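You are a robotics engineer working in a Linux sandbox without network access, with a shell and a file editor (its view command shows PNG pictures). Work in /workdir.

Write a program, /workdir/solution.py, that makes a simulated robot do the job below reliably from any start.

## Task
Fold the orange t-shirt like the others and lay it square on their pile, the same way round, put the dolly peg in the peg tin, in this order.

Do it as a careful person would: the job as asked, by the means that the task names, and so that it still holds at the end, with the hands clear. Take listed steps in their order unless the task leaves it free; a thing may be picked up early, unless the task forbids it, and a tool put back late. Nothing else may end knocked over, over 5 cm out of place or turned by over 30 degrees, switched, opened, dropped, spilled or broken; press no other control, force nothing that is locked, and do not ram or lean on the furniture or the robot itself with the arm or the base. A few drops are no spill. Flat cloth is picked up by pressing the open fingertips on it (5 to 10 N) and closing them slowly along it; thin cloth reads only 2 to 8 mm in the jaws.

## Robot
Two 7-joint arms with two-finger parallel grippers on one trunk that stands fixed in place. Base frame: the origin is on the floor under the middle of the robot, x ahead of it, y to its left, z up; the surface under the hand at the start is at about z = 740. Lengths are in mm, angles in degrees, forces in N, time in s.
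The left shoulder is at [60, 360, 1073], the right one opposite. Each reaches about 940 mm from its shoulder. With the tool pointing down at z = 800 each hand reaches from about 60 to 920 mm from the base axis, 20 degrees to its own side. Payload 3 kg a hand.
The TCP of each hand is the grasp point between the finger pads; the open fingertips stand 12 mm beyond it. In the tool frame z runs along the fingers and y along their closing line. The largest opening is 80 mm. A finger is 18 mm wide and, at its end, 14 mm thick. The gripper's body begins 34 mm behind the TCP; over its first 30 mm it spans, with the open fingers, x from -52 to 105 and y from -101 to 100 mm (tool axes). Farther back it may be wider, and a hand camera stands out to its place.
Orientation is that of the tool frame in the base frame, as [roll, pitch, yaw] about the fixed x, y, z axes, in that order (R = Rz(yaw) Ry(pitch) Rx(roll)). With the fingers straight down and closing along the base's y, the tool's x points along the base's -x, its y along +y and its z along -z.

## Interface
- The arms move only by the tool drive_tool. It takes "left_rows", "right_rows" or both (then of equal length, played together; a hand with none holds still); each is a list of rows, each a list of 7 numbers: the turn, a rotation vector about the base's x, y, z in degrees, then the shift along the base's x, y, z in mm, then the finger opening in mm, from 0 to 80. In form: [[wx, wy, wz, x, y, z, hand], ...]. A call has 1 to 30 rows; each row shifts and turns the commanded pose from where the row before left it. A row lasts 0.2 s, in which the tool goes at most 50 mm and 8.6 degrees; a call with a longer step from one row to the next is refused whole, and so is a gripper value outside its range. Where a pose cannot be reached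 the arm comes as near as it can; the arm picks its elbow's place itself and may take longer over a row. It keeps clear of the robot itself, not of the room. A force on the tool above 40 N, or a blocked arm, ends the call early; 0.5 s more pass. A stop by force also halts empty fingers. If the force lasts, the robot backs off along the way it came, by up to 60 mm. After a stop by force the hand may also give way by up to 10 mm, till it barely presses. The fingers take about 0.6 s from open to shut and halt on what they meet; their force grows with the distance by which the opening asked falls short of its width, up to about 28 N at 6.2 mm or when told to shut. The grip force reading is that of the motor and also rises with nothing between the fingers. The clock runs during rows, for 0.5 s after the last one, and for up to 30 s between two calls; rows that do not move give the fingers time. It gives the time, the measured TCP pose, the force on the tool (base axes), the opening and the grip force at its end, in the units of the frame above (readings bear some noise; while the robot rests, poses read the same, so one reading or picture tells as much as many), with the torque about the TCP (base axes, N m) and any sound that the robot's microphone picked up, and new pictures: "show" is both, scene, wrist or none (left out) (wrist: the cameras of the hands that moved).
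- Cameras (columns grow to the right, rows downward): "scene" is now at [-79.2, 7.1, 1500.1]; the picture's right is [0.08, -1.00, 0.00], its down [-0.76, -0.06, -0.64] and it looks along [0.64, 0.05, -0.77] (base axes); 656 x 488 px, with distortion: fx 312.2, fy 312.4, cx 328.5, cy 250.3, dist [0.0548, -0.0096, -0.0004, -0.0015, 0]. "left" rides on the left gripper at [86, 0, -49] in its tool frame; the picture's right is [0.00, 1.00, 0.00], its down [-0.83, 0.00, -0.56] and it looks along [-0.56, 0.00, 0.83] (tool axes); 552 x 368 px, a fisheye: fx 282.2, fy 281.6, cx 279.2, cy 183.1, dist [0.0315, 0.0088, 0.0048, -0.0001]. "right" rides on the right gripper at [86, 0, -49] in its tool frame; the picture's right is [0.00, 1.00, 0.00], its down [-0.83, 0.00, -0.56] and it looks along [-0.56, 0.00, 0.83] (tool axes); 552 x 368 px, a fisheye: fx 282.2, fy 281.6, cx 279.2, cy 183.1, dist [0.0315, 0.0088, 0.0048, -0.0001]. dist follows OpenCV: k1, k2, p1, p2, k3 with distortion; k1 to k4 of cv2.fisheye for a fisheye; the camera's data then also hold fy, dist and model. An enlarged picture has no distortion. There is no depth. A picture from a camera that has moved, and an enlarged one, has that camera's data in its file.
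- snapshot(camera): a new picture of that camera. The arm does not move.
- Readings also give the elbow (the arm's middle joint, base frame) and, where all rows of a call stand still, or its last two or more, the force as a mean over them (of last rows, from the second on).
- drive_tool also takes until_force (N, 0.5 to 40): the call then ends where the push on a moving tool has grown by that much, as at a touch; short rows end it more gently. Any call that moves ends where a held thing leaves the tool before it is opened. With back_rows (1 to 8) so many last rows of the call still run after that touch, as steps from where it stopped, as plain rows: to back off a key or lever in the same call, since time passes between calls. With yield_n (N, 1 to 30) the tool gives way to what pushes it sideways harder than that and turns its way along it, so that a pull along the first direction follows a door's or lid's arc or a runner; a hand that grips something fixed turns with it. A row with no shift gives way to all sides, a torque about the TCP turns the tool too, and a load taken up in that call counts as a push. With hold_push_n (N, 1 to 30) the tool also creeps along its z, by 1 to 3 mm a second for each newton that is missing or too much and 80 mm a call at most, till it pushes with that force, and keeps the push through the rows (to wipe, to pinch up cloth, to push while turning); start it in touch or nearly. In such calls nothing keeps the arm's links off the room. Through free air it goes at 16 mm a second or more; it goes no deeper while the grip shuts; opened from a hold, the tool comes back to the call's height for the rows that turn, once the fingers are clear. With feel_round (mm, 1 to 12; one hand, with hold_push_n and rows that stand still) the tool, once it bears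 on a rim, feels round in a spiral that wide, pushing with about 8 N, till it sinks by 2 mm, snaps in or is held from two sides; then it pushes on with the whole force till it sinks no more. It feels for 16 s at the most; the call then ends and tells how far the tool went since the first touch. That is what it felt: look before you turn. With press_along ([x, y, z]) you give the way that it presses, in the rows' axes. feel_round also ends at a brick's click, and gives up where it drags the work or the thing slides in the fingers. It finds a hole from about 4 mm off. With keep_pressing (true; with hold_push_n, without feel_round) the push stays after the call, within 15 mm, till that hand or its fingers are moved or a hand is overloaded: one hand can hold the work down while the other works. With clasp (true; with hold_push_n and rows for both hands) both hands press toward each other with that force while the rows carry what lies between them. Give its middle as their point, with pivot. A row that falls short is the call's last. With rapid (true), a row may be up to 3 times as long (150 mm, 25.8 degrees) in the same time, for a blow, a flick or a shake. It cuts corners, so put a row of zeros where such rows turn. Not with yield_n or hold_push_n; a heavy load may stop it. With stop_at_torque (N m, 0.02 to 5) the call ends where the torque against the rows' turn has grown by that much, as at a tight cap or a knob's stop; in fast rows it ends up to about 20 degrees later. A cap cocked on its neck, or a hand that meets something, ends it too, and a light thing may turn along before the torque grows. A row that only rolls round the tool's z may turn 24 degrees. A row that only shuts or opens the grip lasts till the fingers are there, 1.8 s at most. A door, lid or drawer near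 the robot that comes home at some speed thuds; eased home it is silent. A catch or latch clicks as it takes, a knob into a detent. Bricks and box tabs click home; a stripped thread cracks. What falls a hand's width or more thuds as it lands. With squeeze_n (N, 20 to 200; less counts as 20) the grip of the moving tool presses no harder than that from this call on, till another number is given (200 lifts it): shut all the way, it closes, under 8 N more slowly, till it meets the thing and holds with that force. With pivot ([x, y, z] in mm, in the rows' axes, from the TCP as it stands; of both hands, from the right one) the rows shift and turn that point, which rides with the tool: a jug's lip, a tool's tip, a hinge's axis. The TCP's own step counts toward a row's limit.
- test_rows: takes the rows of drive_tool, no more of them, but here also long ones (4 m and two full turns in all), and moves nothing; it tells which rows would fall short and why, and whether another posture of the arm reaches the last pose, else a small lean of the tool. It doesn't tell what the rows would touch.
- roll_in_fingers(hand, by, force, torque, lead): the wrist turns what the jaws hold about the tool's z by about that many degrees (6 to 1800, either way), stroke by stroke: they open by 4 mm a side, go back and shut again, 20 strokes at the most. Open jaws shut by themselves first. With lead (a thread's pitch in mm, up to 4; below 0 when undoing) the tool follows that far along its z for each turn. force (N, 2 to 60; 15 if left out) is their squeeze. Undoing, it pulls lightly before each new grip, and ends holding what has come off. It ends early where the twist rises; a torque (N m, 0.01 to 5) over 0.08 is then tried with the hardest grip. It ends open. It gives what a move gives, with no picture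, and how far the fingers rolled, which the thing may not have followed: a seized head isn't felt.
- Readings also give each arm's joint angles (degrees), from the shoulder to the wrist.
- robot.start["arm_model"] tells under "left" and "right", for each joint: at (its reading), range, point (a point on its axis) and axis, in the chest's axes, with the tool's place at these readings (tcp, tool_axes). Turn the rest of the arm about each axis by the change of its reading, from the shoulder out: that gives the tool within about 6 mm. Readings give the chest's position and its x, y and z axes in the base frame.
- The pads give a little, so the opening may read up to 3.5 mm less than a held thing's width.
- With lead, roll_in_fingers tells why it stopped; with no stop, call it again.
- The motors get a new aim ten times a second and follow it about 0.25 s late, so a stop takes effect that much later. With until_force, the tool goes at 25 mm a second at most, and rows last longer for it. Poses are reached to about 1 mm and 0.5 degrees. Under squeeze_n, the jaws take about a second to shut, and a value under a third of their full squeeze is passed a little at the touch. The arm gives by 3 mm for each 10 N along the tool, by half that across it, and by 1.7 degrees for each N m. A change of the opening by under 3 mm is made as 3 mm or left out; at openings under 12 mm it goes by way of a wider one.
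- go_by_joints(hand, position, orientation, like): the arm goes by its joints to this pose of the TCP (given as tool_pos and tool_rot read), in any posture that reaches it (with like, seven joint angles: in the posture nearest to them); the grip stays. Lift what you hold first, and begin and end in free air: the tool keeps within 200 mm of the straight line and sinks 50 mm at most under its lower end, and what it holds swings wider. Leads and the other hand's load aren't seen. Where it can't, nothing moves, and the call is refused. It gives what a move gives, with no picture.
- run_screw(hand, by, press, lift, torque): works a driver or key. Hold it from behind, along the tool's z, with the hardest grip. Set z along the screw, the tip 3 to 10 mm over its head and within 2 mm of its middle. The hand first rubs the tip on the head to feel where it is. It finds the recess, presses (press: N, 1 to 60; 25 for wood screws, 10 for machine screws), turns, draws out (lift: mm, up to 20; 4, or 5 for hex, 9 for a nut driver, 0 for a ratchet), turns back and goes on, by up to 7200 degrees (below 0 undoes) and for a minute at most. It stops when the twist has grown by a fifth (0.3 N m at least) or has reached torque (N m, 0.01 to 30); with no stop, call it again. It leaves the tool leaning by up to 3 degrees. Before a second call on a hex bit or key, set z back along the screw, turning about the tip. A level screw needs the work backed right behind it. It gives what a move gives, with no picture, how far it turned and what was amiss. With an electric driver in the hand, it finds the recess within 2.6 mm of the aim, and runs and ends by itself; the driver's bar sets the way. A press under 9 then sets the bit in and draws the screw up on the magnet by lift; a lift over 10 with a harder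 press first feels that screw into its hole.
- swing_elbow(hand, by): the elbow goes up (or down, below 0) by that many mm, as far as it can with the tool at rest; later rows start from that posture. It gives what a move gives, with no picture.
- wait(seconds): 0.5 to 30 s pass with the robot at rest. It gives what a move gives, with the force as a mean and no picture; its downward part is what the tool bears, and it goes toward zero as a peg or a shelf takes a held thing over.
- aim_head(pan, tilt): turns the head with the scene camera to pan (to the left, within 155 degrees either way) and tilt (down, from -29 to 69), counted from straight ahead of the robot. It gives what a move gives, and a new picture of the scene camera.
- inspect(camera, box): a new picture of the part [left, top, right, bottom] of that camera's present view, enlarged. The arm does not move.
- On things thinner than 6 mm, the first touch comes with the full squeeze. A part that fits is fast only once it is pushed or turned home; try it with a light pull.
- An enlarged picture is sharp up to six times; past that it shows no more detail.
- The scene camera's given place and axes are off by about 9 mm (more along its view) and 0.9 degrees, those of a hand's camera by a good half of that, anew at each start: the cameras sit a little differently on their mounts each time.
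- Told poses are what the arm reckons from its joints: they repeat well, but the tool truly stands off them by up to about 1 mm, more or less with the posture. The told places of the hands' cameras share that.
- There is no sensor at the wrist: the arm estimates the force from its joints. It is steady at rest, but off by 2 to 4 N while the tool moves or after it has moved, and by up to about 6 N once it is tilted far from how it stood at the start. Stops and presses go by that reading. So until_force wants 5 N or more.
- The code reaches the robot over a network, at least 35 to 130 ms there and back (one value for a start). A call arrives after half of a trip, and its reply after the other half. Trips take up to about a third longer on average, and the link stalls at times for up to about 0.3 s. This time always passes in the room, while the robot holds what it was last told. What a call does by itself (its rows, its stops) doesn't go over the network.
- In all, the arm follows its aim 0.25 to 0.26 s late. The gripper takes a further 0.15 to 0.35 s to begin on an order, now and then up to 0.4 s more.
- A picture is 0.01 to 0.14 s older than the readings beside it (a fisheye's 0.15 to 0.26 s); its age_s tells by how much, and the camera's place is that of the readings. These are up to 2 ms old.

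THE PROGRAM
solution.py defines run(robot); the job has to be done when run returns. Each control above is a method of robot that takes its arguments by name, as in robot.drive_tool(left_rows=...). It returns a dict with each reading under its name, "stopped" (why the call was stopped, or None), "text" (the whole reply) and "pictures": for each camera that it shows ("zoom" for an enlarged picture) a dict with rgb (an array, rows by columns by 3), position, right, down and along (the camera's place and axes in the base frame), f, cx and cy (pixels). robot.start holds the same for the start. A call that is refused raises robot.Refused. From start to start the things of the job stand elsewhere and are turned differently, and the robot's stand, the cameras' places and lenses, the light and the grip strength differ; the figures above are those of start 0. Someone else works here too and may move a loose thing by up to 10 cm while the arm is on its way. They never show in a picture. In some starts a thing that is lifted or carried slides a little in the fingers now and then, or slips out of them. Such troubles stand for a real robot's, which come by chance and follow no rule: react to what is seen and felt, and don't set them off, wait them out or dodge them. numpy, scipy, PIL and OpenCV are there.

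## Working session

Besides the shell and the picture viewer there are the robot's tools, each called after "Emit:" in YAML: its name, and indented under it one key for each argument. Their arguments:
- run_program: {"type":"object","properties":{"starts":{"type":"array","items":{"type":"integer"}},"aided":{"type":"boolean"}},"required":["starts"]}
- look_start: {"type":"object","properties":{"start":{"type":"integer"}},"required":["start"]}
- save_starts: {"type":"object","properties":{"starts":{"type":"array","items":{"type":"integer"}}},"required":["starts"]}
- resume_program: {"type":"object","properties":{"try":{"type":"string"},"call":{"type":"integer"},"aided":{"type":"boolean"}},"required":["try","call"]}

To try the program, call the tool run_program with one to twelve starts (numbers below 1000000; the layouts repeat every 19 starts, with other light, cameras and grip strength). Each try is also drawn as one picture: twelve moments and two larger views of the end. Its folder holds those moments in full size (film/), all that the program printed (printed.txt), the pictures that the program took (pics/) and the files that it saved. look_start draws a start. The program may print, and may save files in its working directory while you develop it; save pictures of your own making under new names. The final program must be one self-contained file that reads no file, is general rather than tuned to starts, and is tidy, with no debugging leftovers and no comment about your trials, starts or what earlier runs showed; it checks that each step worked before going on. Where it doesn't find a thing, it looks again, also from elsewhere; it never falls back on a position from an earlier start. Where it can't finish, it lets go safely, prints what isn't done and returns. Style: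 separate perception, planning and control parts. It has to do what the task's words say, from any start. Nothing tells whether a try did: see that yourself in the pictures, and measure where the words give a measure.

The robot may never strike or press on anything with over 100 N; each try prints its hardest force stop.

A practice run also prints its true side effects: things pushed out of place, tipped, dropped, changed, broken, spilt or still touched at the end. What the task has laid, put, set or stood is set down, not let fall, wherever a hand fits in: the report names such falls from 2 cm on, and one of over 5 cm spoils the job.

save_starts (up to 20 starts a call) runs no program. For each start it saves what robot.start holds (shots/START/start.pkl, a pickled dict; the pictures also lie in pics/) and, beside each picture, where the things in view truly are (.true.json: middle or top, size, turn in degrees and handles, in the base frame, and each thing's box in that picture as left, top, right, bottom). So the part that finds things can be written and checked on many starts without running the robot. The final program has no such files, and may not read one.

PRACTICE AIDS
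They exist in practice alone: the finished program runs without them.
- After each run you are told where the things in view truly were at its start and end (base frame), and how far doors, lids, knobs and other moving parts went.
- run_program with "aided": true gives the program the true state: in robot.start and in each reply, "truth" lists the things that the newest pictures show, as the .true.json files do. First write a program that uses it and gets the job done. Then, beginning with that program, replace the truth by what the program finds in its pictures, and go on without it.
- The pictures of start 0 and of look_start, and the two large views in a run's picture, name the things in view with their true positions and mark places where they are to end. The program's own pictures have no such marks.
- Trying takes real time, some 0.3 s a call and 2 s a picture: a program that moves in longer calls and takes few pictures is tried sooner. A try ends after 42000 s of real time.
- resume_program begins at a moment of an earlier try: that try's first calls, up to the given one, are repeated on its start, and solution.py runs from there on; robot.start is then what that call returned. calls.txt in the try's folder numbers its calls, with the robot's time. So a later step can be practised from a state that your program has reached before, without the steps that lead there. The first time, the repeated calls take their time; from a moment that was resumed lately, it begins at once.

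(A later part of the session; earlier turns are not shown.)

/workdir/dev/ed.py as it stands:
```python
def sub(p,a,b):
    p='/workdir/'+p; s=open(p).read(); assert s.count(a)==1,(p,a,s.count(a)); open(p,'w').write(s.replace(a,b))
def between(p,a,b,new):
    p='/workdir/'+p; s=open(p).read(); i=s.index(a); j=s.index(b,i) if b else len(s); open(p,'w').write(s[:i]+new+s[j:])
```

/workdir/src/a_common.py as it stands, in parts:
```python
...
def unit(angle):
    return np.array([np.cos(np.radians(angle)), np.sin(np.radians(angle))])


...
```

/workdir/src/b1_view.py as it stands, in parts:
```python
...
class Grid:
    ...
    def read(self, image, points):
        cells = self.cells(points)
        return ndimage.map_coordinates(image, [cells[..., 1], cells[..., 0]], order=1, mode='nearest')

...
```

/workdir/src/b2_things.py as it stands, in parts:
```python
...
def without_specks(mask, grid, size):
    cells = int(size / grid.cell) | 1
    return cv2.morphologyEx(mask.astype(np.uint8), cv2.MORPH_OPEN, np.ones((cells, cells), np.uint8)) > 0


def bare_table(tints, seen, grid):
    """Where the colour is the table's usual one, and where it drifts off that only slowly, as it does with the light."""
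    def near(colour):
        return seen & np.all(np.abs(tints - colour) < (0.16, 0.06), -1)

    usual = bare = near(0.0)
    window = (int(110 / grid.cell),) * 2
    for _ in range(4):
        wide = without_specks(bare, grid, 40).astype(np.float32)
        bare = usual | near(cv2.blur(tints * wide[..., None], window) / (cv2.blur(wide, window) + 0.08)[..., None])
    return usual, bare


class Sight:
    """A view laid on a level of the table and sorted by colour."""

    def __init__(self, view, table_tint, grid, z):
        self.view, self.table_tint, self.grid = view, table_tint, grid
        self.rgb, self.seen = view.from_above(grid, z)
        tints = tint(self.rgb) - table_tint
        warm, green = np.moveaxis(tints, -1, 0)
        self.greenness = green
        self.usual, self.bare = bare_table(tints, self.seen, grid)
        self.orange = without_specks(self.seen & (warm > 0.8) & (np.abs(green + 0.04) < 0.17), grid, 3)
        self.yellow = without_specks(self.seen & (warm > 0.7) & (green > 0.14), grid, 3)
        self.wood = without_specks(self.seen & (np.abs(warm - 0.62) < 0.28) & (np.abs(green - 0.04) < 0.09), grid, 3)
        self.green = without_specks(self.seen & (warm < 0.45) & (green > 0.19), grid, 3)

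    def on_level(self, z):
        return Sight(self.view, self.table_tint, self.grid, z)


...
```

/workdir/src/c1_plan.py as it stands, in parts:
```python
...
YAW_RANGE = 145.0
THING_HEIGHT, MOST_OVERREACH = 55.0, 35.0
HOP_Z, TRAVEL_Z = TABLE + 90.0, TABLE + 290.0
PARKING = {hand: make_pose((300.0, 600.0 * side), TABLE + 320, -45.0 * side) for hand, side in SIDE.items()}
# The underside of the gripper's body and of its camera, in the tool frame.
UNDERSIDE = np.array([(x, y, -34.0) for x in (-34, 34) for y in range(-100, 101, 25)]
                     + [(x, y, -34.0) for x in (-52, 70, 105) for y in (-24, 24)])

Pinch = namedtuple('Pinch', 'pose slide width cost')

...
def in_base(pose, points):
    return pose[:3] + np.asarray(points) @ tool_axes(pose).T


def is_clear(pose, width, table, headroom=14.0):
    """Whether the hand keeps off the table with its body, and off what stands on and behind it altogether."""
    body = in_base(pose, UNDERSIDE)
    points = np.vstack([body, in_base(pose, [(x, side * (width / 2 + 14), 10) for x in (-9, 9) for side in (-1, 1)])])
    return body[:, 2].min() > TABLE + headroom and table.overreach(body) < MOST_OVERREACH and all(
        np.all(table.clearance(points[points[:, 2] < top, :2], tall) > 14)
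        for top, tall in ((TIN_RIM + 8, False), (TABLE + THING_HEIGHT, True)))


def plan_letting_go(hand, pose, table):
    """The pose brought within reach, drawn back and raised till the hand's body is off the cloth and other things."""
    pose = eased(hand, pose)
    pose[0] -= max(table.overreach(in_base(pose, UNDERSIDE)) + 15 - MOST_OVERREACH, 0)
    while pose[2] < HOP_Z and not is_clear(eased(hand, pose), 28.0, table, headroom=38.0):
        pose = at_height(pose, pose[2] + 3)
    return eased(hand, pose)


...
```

```bash
cd /workdir && cat dev/hook.py; cat dev/mock.py; cat dev/ed.py; cat /tmp/p.py; cat /tmp/q.py; cat dev/story.py; ls runs | tail -30; df -h /workdir | tail -1
```

```text
# ---- dev hooks
import pickle, time, traceback
LOG = open('log.txt', 'w'); T0 = time.time(); PICS = []
np.set_printoptions(precision=1, suppress=True, linewidth=200)
def log(*a):
    print(*a, file=LOG, flush=True)
def R(x):
    return np.round(np.asarray(x, float)).astype(int).tolist()
_drive = Arms.drive
def drive(self, steps, **o):
    try:
        _drive(self, steps, **o)
    finally:
        r = self.reading
        who = [f.name for f in traceback.extract_stack()[-7:-1] if f.name not in ('follow', 'run', '<module>', 'wrapped')][-3:]
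        log('t=%.0f/%.0f' % (r['t'], time.time() - T0), '.'.join(who), *['%s%s f%s w%.1f g%.0f' % (h[0], R(self.pose(h)), R(r[h + '_contact_force']), r[h + '_opening'], r[h + '_gripper_force']) for h in steps], (r['stopped'] or '')[:110])
Arms.drive = drive
_follow = Arms.follow
def follow(self, ways, **o):
    _follow(self, ways, **o)
    for h, w in ways.items():
        e = self.pose(h) - w[-1]
        if np.abs(e).max() > 8 and 'until_force' not in o: log('  SHORT', h, R(e), R(self.reading[h + '_joint angles']), 'gap %.0f' % arm_gap({h: self.pose(h) for h in HANDS}), [l[:200] for l in self.reading['text'].split(chr(10)) if 'short' in l or 'row' in l][:1])
Arms.follow = follow
class Spy:
    def __init__(self, robot): self._r = robot; self.truth = None; self.n = 0
    def __getattr__(self, k):
        f = getattr(self._r, k)
        if k in ('start', 'Refused'): return f
        def wrapped(**kw):
            try: r = f(**kw); self.n += 1
            except self._r.Refused as e: log('  REFUSED', k, str(e)[:250]); raise
            if k == 'inspect': self.truth = r.get('truth')
            return r
        return wrapped
def flush():
    if PICS:
        s, im = PICS[-1]
        cv2.imwrite('o%02d.jpg' % len(PICS), im.transpose(1, 0, 2)[::-1, ::-1, ::-1])
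def draw(points, colour, closed=True):
    s, im = PICS[-1]
    if len(points): cv2.polylines(im, [np.round(s.grid.cells(points)).astype(np.int32)], closed, colour, 2)
    flush()
_look = Eyes.glance
def look(self, hand, point, radius, z, **k):
    s = _look(self, hand, point, radius, z, **k)
    if PICS: PICS[-1] = None
    PICS.append((s, s.rgb.copy())); flush()
    t = [t for t in self.arms.robot.truth or [] if 'orange' in t['name']]
    pickle.dump(dict(view=vars(s.view), tint=s.table_tint, point=point, radius=radius, z=z, truth=self.arms.robot.truth), open('o%02d.pkl' % len(PICS), 'wb'))
    log('LOOK', len(PICS), 'call', self.arms.robot.n, *([R(t[0]['own_corners']), R(t[0]['neck']), t[0]['lies_open'], t[0]['top_z']] if t else []))
    if t:
        for p, c in zip(t[0]['own_corners'] + [t[0]['neck']], ((0, 0, 255), (0, 255, 255), (255, 0, 255), (255, 255, 255), (0, 0, 0))):
            draw(np.array(p[:2]) + 5 * unit(np.arange(0, 360, 45)).T, c)
    return s
Eyes.glance = look
_fit = LieFinder.fit
def fit(self, cloth, creased):
    lie, m = _fit(self, cloth, creased)
    log('  FIT', creased, np.array(lie), '%.2f %.2f misfit %.3f' % (lie.scale_x, lie.scale_y, m), 'area', cloth.area, 'print', cloth.print_shows)
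    if creased or m < .15:
        for l in lie.layers(SHIRT): draw(l, (255, 255, 0) if creased else (255, 255, 255))
    return lie, m
LieFinder.fit = fit
_pinch = Arms.pinch
def pinch(self, pinches, **k):
    for p in pinches.values():
        d = p.slide / length(p.slide) * p.width / 2
        draw([p.pose[:2] - d, p.pose[:2] + d], (0, 255, 0))
    _pinch(self, pinches, **k)
Arms.pinch = pinch
_survey = Eyes.survey
def survey(self):
    t = _survey(self)
    log('MOUNTS', {h: np.round(m, 3).tolist() for h, m in self.mounts.items()}, {h: np.round(m.astype(float), 3).tolist() for h, m in self.table_tints.items()})
    pickle.dump([(vars(s.view), s.table_tint) for s in t.sights], open('survey.pkl', 'wb'))
    return t
Eyes.survey = survey
_lane = plan_lane
def plan_lane(table):
    l = _lane(table); log('  LANE', R(l.origin), l.angle)
    im = np.dstack([table.top * 120, table.things * 255, table.GRID.fill(l.to_table(SHIRT * (-1, 1) + (435, 0))) * 255]).astype(np.uint8)
    cv2.imwrite('map.png', im.transpose(1, 0, 2)[::-1, ::-1])
    return l
def print(*a, file=None, **k):
    import builtins
    builtins.print(*a, file=file, **k)
    if file is None: log('PRINT', *a)
def resumed(robot):
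    """A bench rebuilt from the saved calibration whose hand positions match best."""
    import base64, zlib
    b = Bench.__new__(Bench); b.arms = arms = Arms(Spy(robot)); b.eyes = Eyes(arms)
    arms.jaws = {h: 0.0 if arms.opening(h) < 15 else arms.opening(h) if arms.opening(h) < 75 else OPEN for h in HANDS}
    b.table = t = b.eyes.survey()
    t._set_things(t.things & (depth_inside(~ndimage.binary_fill_holes(t.agreed('orange', 0.3)), t.GRID) > 20), t.low)
    b.lane = plan_lane(t)
    return b
_slab = Slab.__init__
def slab(self, outline, about=None):
    _slab(self, outline, about)
    log('  SLAB', R(self.frame.origin), '%.1f' % self.frame.angle, R(self.size), '%.3f' % self.fullness)
    if PICS: draw(self.frame.to_table(self.size / 2 * np.array([(1, 1), (1, -1), (-1, -1), (-1, 1)])), (255, 255, 255))
Slab.__init__ = slab
_flap = plan_flap
def plan_flap(cloth, frame, side, half, flat):
    f = _flap(cloth, frame, side, half, flat)
    draw(frame.to_table([(0, half * side), (430, half * side)]), (0, 255, 255))
    if f: draw(f.target + 3 * unit(np.arange(0, 360, 45)).T, (0, 255, 0))
    log('  SIDES', R(frame.origin), '%.1f' % frame.angle, [R([reach_out(cloth, frame, s, d) for s in (40, 120, 200, 300, 380)]) for d in (1, -1)], f and (R(frame.from_table(f.edge.point)), R(frame.from_table(f.target))))
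    return f
V = {}
_swing = Arms.swing
def swing(self, hand, pose):
    _swing(self, hand, pose)
    j = np.array(self.reading[hand + '_joint angles']); e = self.pose(hand) - pose
    if np.abs(j - posture(hand, pose)[0]).max() > SWING_LOG or np.abs(e).max() > 4: log('  SWING', hand, 't=%.0f' % self.reading['t'], R(pose), R(e), R(j), R(j - posture(hand, pose)[0]))
Arms.swing = swing
SWING_LOG = 35
_collar = find_collar
def find_collar(outline, rough):
    f, m = _collar(outline, rough); log('  COLLAR', R(f.origin), R(f.angle), '%.1f' % m)
    draw(f.to_table(COLLAR), (0, 255, 255), False)
    return f, m

_faults = faults_of_fold
def faults_of_fold(cloth, slab, pile, slack):
    f = _faults(cloth, slab, pile, slack); log('  JUDGE', slack, f)
    return [] if V.get('lax') and slab.fullness > 0.75 else f
_shirt = Stacking.look_at_shirt
def look_at_shirt(self, frame, floor):
    cloth, slab = _shirt(self, frame, floor); c, m = slab.collar(); pile = self.pile
    log('  FOLD', R(slab.size), 'full %.3f bulge %.0f collar %.1f y%.0f creased %.3f' % (slab.fullness, slab.bulge(), m, slab.frame.from_table(c.origin)[1], creased_share(cloth, slab)),
        'off', R(pile.frame.from_table(slab.frame.origin)), '%.1f' % wrap(slab.frame.angle - pile.frame.angle), 'edge %.0f' % edge_offset(slab, pile),
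        *['neck %s' % R(slab.frame.from_table(t['neck'][:2])) for t in self.arms.robot.truth or [] if 'orange' in t['name']])
    return cloth, slab
Stacking.look_at_shirt = look_at_shirt
_squaring = plan_squaring
def plan_squaring(shirt, before, pile):
    p = _squaring(shirt, before, pile)
    for a, b in p: draw([a, a + b], (0, 255, 0)); log('  FOLD push', R(pile.from_table(a)), R(turned(b, -pile.angle)))
    return p
def marked(cls, name, before, after):
    g = getattr(cls, name)
    def f(*a, **k):
        if before: log(before)
        r = g(*a, **k)
        if after: log(after)
        return r
    setattr(cls, name, f)
marked(Folding, 'fold_sides', None, 'STRIP'); marked(Stacking, 'run', None, 'STACKED'); marked(PegPutting, 'run', 'PEG', 'PEGDONE')
_run = run
import os,sys,glob,pickle
os.makedirs('/tmp/mock',exist_ok=True); os.chdir('/tmp/mock')
exec(''.join(open(f).read() for f in sorted(glob.glob('/workdir/src/*.py'))+['/workdir/dev/hook.py']))
def view(d):
    v=View.__new__(View); v.__dict__.update(d); return v
def table_of(d):
    return TableMap([Sight(view(v),t,TableMap.GRID,TABLE) for v,t in pickle.load(open('/workdir/runs/'+d+'/survey.pkl','rb'))])
def sight_of(d,n,z=None):
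    o=pickle.load(open('/workdir/runs/%s/o%02d.pkl'%(d,n),'rb')); p,r=o['point'],o['radius']
    s=Sight(view(o['view']),o['tint'],Grid(p-1.2*r,p+1.2*r,1.),z or o['z']); s.truth=o['truth']
    PICS.append((s,s.rgb.copy())); return s
class Mock:
    class Refused(Exception): pass
    def __init__(s):
        s.p={h:PARKING[h][:3].copy() for h in HANDS}; s.r={h:tool_axes(PARKING[h]) for h in HANDS}; s.w=dict.fromkeys(HANDS,80.); s.start=s.read()
    def read(s):
        d=dict(t=0,stopped=None,text='')
        for h in HANDS: d.update({h+'_tool_pos':s.p[h].tolist(),h+'_tool_rot':Rotation.from_matrix(s.r[h]).as_euler('xyz',degrees=True),h+'_opening':max(s.w[h],s.held),h+'_contact_force':[0,0,0],h+'_gripper_force':25,h+'_joint angles':[0]*7})
        return d
    held=2.4
    def drive_tool(s,**k):
        for h in HANDS:
            for row in k.get(h+'_rows',[]):
                assert length(row[:3])<=8.6 and length(row[3:6])<=50,row
                s.p[h]=s.p[h]+row[3:6]; s.r[h]=Rotation.from_rotvec(row[:3],degrees=True).as_matrix()@s.r[h]; s.w[h]=row[6]
                if 'until_force' in k: break
        return s.read()
    def go_by_joints(s,hand,position,orientation,like):
        s.p[hand]=np.array(position); s.r[hand]=Rotation.from_euler('xyz',orientation,degrees=True).as_matrix(); return s.read()
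SWING_LOG=1e9
class MockEyes:
    def __init__(s,d,ns): s.d,s.ns=d,list(ns)
    def look(s,*a,**k):
        if not s.ns: raise StopIteration
        return sight_of(s.d,s.ns.pop(0))
def sub(p,a,b):
    p='/workdir/'+p; s=open(p).read(); assert s.count(a)==1,(p,a,s.count(a)); open(p,'w').write(s.replace(a,b))
def between(p,a,b,new):
    p='/workdir/'+p; s=open(p).read(); i=s.index(a); j=s.index(b,i) if b else len(s); open(p,'w').write(s[:i]+new+s[j:])
exec(open('/workdir/dev/mock.py').read())
import builtins,re
P=builtins.print
ds=[os.path.basename(os.path.dirname(d)) for d in sorted(glob.glob('/workdir/runs/03[01]_*/survey.pkl')+glob.glob('/workdir/runs/029_*/survey.pkl'))]
ims=[]
for d in ds:
    t=table_of(d); l=plan_lane(t)
    im=np.dstack([t.top * 120, t.things * 255, t.GRID.fill(l.to_table(SHIRT * (-1, 1) + (435, 0))) * 255]).astype(np.uint8)
    im=cv2.resize(im.transpose(1,0,2)[::-1,::-1][50:],None,fx=.4,fy=.4,interpolation=cv2.INTER_AREA).copy()
    try: r=str(R(t.find_peg()))
    except Setback: r='NONE'
    cv2.putText(im,d[9:]+r+str(R([*l.origin,l.angle])),(2,12),0,.4,(255,255,255),1); ims.append(im)
while len(ims)%5: ims.append(ims[0]*0)
cv2.imwrite('/workdir/pics/a.png',np.vstack([np.hstack(ims[i:i+5]) for i in range(0,len(ims),5)]))
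exec(open('/workdir/dev/mock.py').read())
import builtins
P=builtins.print
V['lax']=True; Mock.truth=None
for s,ns in ((227,(1,6,7,8,9,10,11,12,13,15,16,17,18,18)),(212,(1,6,7,8,9,10)),(213,(1,7,8,9,10,11)),(225,(1,6,7,8,9,10)),(214,(1,7,8,9,10,11,12,13,14,15,15,15))):
    d=f'031_start{s}'; b=Bench.__new__(Bench); b.arms=Arms(Mock()); b.table=table_of(d); b.lane=plan_lane(b.table)
    b.eyes=MockEyes(d,ns); b.eyes.glance=b.eyes.look
    K=Stacking(b); t=time.time()
    try:
        f=Folding(b,K.pile).run(*Spreading(b).run()); P(s,f,time.time()-t)
        b.arms.robot.held=7
        K.run(f,0)
    except (Setback,StopIteration) as e: P('->',e)
import sys,re
for s in sys.argv[2:]:
    out=[]
    for l in open(f'/workdir/runs/{sys.argv[1]}_start{s}/log.txt'):
        w=None
        if l.startswith('LOOK'): w='|'+l.split()[1]
        elif l.startswith('  FIT'): w=re.search(r'misfit 0?(\S+)\d',l)[1]+('P' if l.strip().endswith('True') and 'FIT False' in l else '')
        elif l.startswith('PRINT'): w='!'+l[15:].strip().replace('the shirt ','')[:42]+'!'
        elif l.startswith('MOUNTS'): w='survey'
        elif l.strip() in('STRIP','STACKED','PEGDONE'): w=l.strip()
        elif l.startswith('t='):
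            who=l.split()[1]
            if who.endswith('pinch.pinch'): w={'take_tip':'tip','pinch_both':'both','turn_over':'flap','draw_up':'up','fetch':'fp'}[who.split('.')[0]]+'/'.join(re.findall(r' w([\d.]+)',l))
            elif who.endswith('lay.release'): w='lay'
            elif who.endswith('fetch.release'): w='fetch'
            elif who.endswith('stretch.carry') and 'stretch' in last:
                p=[list(map(int,x)) for x in re.findall(r'[lr]\[(-?\d+), (-?\d+)',l)]; w='span%d'%(((p[0][0]-p[1][0])**2+(p[0][1]-p[1][1])**2)**.5)+('T' if p[0][0]+p[1][0]>1000 else '')
            last=who
        if w and (not out or out[-1]!=w): out.append(w)
    print('==',s,' '.join(out))
030_start197
030_start201
030_start202
030_start205
031_start212
031_start213
031_start214
031_start215
031_start216
031_start217
031_start222
031_start223
031_start224
031_start225
031_start226
031_start227
032_start227
033_start227
034_start228
034_start229
034_start230
034_start231
034_start232
034_start235
034_start243
034_start244
034_start245
034_start246
035_start232
036_start232
/dev/vda        252G  3.8G   78G   5% /
```

```bash
cd /workdir && cp -r src /tmp/src_before && cat > /tmp/e.py <<'EOF'
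exec(open('/workdir/dev/ed.py').read())
between('src/b2_things.py','def bare_table','class Sight','''def bare_table(rgb, tints, seen, grid):
    """Where the colour is the table's usual one, and where it drifts off that only slowly, as it does with the light."""
    def near(colour):
        return np.all(np.abs(tints - colour) < (0.16, 0.06), -1)

    light = rgb.mean(-1) + 6
    sample = light[seen & near(0.0) & (np.abs(grid.points[..., 0] - 590) < 210)]
    if len(sample):
        seen = seen & (light < 1.22 * np.percentile(sample, 75))
    usual = bare = seen & near(0.0)
    window = (int(110 / grid.cell),) * 2
    for _ in range(4):
        wide = without_specks(bare, grid, 40).astype(np.float32)
        drifted = cv2.blur(tints * wide[..., None], window) / (cv2.blur(wide, window) + 0.08)[..., None]
        bare = usual | seen & near(drifted)
    return usual, bare


''')
sub('src/b2_things.py','bare_table(tints, self.seen, grid)','bare_table(self.rgb, tints, self.seen, grid)')
EOF
python /tmp/e.py; sed -i "s#glob.glob('/workdir/runs/03\[01\]_\*/survey.pkl')+glob.glob('/workdir/runs/029_\*/survey.pkl')#glob.glob('/workdir/runs/03[014]_*/survey.pkl')+glob.glob('/workdir/runs/029_*/survey.pkl')#" /tmp/p.py; time python /tmp/p.py
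```

```text
real	1m39.204s
user	1m37.174s
sys	0m2.501s
```

View /workdir/pics/a.png

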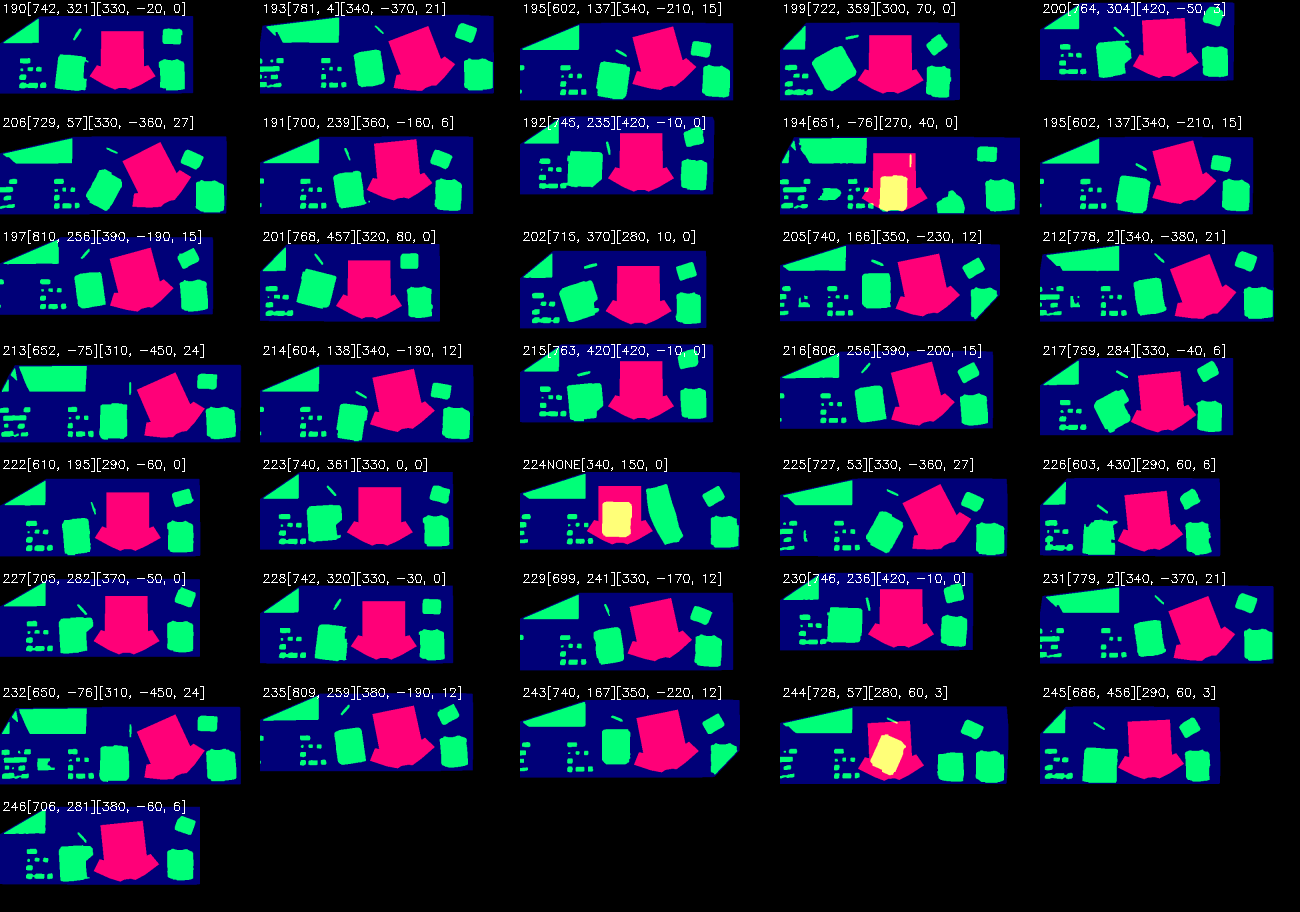

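```bash
cd /workdir && cat > /tmp/e.py <<'EOF'
exec(open('/workdir/dev/ed.py').read())
sub('src/c1_plan.py','THING_HEIGHT, MOST_OVERREACH = 55.0, 35.0','THING_HEIGHT, MOST_OVERREACH = 58.0, 35.0')
between('src/c1_plan.py',"# The underside of the gripper's body",'Pinch = namedtuple','''# In the tool frame: the underside of the gripper's body and of its camera, and the wrist above them.
BODY = np.array([(x, y, -34.0) for x in range(-34, 35, 17) for y in range(-100, 101, 25)]
                + [(x, y, -34.0) for x in (-52, 52, 70, 88, 105) for y in (-24, 0, 24)]
                + [(x, y, -220.0) for x, y in 55 * unit(np.arange(0, 360, 45)).T])

''')
sub('src/c1_plan.py','body = in_base(pose, UNDERSIDE)','body = in_base(pose, BODY)')
sub('src/c1_plan.py','in_base(pose, UNDERSIDE)) + 15','in_base(pose, BODY)) + 15')
EOF
python /tmp/e.py; grep -n "N\b.*stop\|force" runs/034_start229/log.txt | head; grep -n -B12 -A3 "258" runs/034_start229/log.txt | cut -c1-260 | tail -40
```

```text
49:t=150/609 lay.stretch.carry l[558, -2, 1218, -78, 0, 0] f[1, -3, -1] w2.1 g45 r[610, -251, 1216, 102, 0, 0] f[-1, 2, -2] w2.3 g43 stopped in row 6 (right hand): the force on the tool changed by as much as was asked; the commanded pose now l
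122:t=308/1273 lay.stretch.carry l[328, 68, 1220, 16, 0, 0] f[1, -3, -2] w2.3 g44 r[429, -410, 1220, 18, 0, 0] f[-1, 2, 0] w2.9 g44 stopped in row 20 (left hand): the force on the tool changed by as much as was asked; the commanded pose now l
155:t=402/1815 lay.stretch.carry l[353, -2, 1218, -73, 0, 0] f[1, -4, -1] w2.5 g44 r[404, -326, 1218, 107, 0, 0] f[-2, 3, -1] w3.2 g44 stopped in row 7 (right hand): the force on the tool changed by as much as was asked; the commanded pose now l
175:t=458/2095 lay.stretch.carry l[328, 71, 1220, 0, 0, 0] f[1, -4, -1] w2.9 g20 r[431, -415, 1219, 39, 0, 0] f[-2, 3, -1] w2.9 g44 stopped in row 15 (right hand): the force on the tool changed by as much as was asked; the commanded pose now 
310:t=836/3780 lay.stretch.carry l[558, -6, 1215, -79, 0, 0] f[2, -3, -1] w2.9 g5 r[609, -249, 1216, 102, 0, 0] f[-1, 3, 0] w2.9 g36 stopped in row 5 (right hand): the force on the tool changed by as much as was asked; the commanded pose now l
393:t=1014/4377 lay.stretch.carry l[343, 66, 1219, -141, 0, 2] f[0, -5, -2] w2.5 g43 r[416, -392, 1221, -9, 0, -2] f[0, 3, 0] w2.3 g44 stopped in row 24 (left hand): the force on the tool changed by as much as was asked; the commanded pose now l
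407:t=1053/4475 lay.stretch.carry l[563, -29, 1216, -79, 0, 0] f[1, -5, -2] w2.3 g44 r[603, -224, 1216, 56, 0, 0] f[-2, 4, -1] w2.9 g13 stopped in row 3 (right hand): the force on the tool changed by as much as was asked; the commanded pose now l
421:t=1091/4572 lay.stretch.carry l[554, 2, 1215, -79, 0, 0] f[1, -4, -1] w2.1 g44 r[610, -257, 1217, 101, 0, -1] f[0, 4, 0] w2.3 g44 stopped in row 7 (left hand): the force on the tool changed by as much as was asked; the commanded pose now li
435:t=1135/4726 lay.stretch.carry l[553, -19, 1217, -72, 0, 0] f[1, -4, -1] w2.3 g40 r[609, -230, 1217, 109, 0, 0] f[-1, 2, 0] w2.3 g44 stopped in row 4 (right hand): the force on the tool changed by as much as was asked; the commanded pose now l
454:t=1195/5017 lay.stretch.carry l[331, 52, 1218, -126, 0, 0] f[0, -2, -2] w3.1 g41 r[427, -397, 1220, 158, 0, 0] f[0, 1, 0] w2.9 g44 stopped in row 16 (right hand): the force on the tool changed by as much as was asked; the commanded pose now 
170-t=443/1994 hang_by_far_ends.look.travel l[537, -104, 1080, -90, 0, -24] f[0, -1, -1] w79.7 g0 
171:LOOK 17 call 183 [[524, -258, 748], [567, -139, 741], [561, -88, 754], [562, -456, 969]] [534, -290, 783] 0.36 971.0
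172-t=448/2027 pinch.pinch.travel l[554, -89, 759, -12, 0, 1] f[0, 0, 0] w39.6 g0 
173-t=451/2045 take_tip.pinch.pinch l[552, -105, 754, -12, 0, 2] f[0, 3, 8] w2.9 g20 
174-t=454/2069 lay.stretch.carry l[342, -4, 1215, -1, 0, 0] f[0, -1, -2] w2.9 g20 r[415, -339, 1219, 39, 0, 0] f[-1, 0, 0] w2.9 g44 
--
200-t=533/2423 look.look.travel r[594, -175, 1180, -45, 17, -17] f[0, 0, 0] w80.0 g0 
201-LOOK 20 call 216 [[749, -359, 758], [520, -159, 758], [649, 154, 747], [446, -264, 753]] [483, -10, 742] 0.65 773.0
202-  LANE [340, -180] 12.0
203-  FIT False [ 588.2 -279.6   88.5    0.9    0.9    0.  1000. ] 0.94 0.89 misfit 0.410 area 94723.0 print False
204-  FIT True [ 955.8   -9.   199.8    1.     1.   171.4 -264.1] 0.98 0.99 misfit 0.154 area 94723.0 print False
205-  COLLAR [529, -205] 36 40.0
206-t=544/2438 pinch.pinch.travel r[752, -338, 760, 54, 1, -1] f[-1, 0, 1] w40.0 g0 
207-t=546/2461 take_tip.pinch.pinch r[741, -329, 756, 54, 1, -1] f[2, -2, 6] w2.9 g38 
208-t=551/2501 put_shirt_on_pile.hang_by_far_ends.carry r[545, 48, 1286, 54, 1, 0] f[-2, 0, 0] w2.9 g39 
209-t=556/2534 put_shirt_on_pile.hang_by_far_ends.carry r[553, -461, 970, 54, 0, 0] f[-1, 0, 0] w2.9 g38 
210-t=561/2567 hang_by_far_ends.look.travel l[595, -46, 1081, 0, 24, 0] f[-1, 0, -1] w79.7 g0 
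211-LOOK 21 call 224 [[540, -479, 974], [531, -350, 742], [593, -46, 751], [592, -341, 741]] [509, -147, 751] 0.3 978.0
212:t=563/2587 pinch.pinch.travel l[585, -48, 760, -9, 0, 1] f[0, 0, 0] w39.6 g0 
213-t=566/2607 take_tip.pinch.pinch l[585, -64, 754, -9, 0, 2] f[2, 2, 7] w2.5 g44 
214-t=569/2632 lay.stretch.carry l[337, 15, 1215, 8, 0, 0] f[0, -1, -1] w2.3 g43 r[419, -359, 1219, 71, 0, 0] f[-1, 0, -1] w2.9 g38 
215-t=573/2654 lay.stretch.carry l[326, 82, 1220, 8, 0, 0] f[1, -3, -2] w2.3 g44 r[434, -426, 1221, 71, 0, 0] f[-2, 4, -1] w2.9 g38 
--
565-  FIT True [800.9  77.3 249.7   1.    0.9 114.9 -67.2] 0.97 0.94 misfit 0.071 area 79335.0 print False
566-  COLLAR [674, -336] 74 3.3
567-t=1514/6207 pinch.pinch.travel l[520, -230, 931, -46, -13, 11] f[1, 0, -3] w39.9 g0 r[804, -345, 957, 133, -6, -3] f[0, 0, -1] w39.6 g0 stopped in row 4 (right hand): the force on the tool passed its limit at 68 N (the readings are from after the
568-PRINT Setback: stopped in row 4 (right hand): the force on the tool passed its limit at 68 N (the readings are from after the stop); the commanded pose is now the measured one
569-PRINT Setback: the shirt does not come to lie flat
570-t=1516/6208 look.travel.rise l[481, -216, 1034, -46, -13, 12] f[0, 1, -2] w49.9 g0 r[840, -360, 1033, 133, -5, -3] f[-1, 0, 0] w79.6 g0 
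571-t=1523/6213 look.look.travel r[511, -93, 1180, 135, -17, 17] f[1, -1, 1] w79.6 g0 
572-LOOK 55 call 587 [[597, 4, 742], [666, 127, 751], [480, -157, 746], [616, -319, 751]] [679, -325, 742] 0.54 769.0
573-  LANE [340, -170] 9.0
574-  FIT False [ 792.7   45.8  235.3    0.9    0.9    0.  1000. ] 0.91 0.89 misfit 0.553 area 79188.0 print False
575-  FIT True [801.5  75.9 249.5   1.    1.  114.4 -63.6] 0.97 0.95 misfit 0.071 area 79188.0 print False
576-  COLLAR [673, -337] 74 3.2
577:t=1536/6226 pinch.pinch.travel l[510, -229, 965, -32, -16, 7] f[0, -1, -2] w39.9 g0 r[807, -348, 966, 134, -1, -4] f[4, 4, -2] w39.6 g0 stopped in row 3 (right hand): the force on the tool passed its limit at 258 N (the readings are from after th
578:PRINT Setback: stopped in row 3 (right hand): the force on the tool passed its limit at 258 N (the readings are from after the stop); the commanded pose is now the measured one
579-t=1537/6226 look.travel.rise l[444, -202, 1033, -32, -16, 8] f[0, -1, -1] w49.9 g0 r[871, -374, 1031, 134, -10, -3] f[0, 0, -1] w79.6 g0 
580-t=1546/6231 look.look.travel r[514, -95, 1181, 135, -17, 17] f[0, 0, -1] w79.6 g0 
581-LOOK 56 call 595 [[597, 4, 742], [666, 127, 751], [480, -157, 746], [616, -319, 751]] [679, -325, 742] 0.54 769.0
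```

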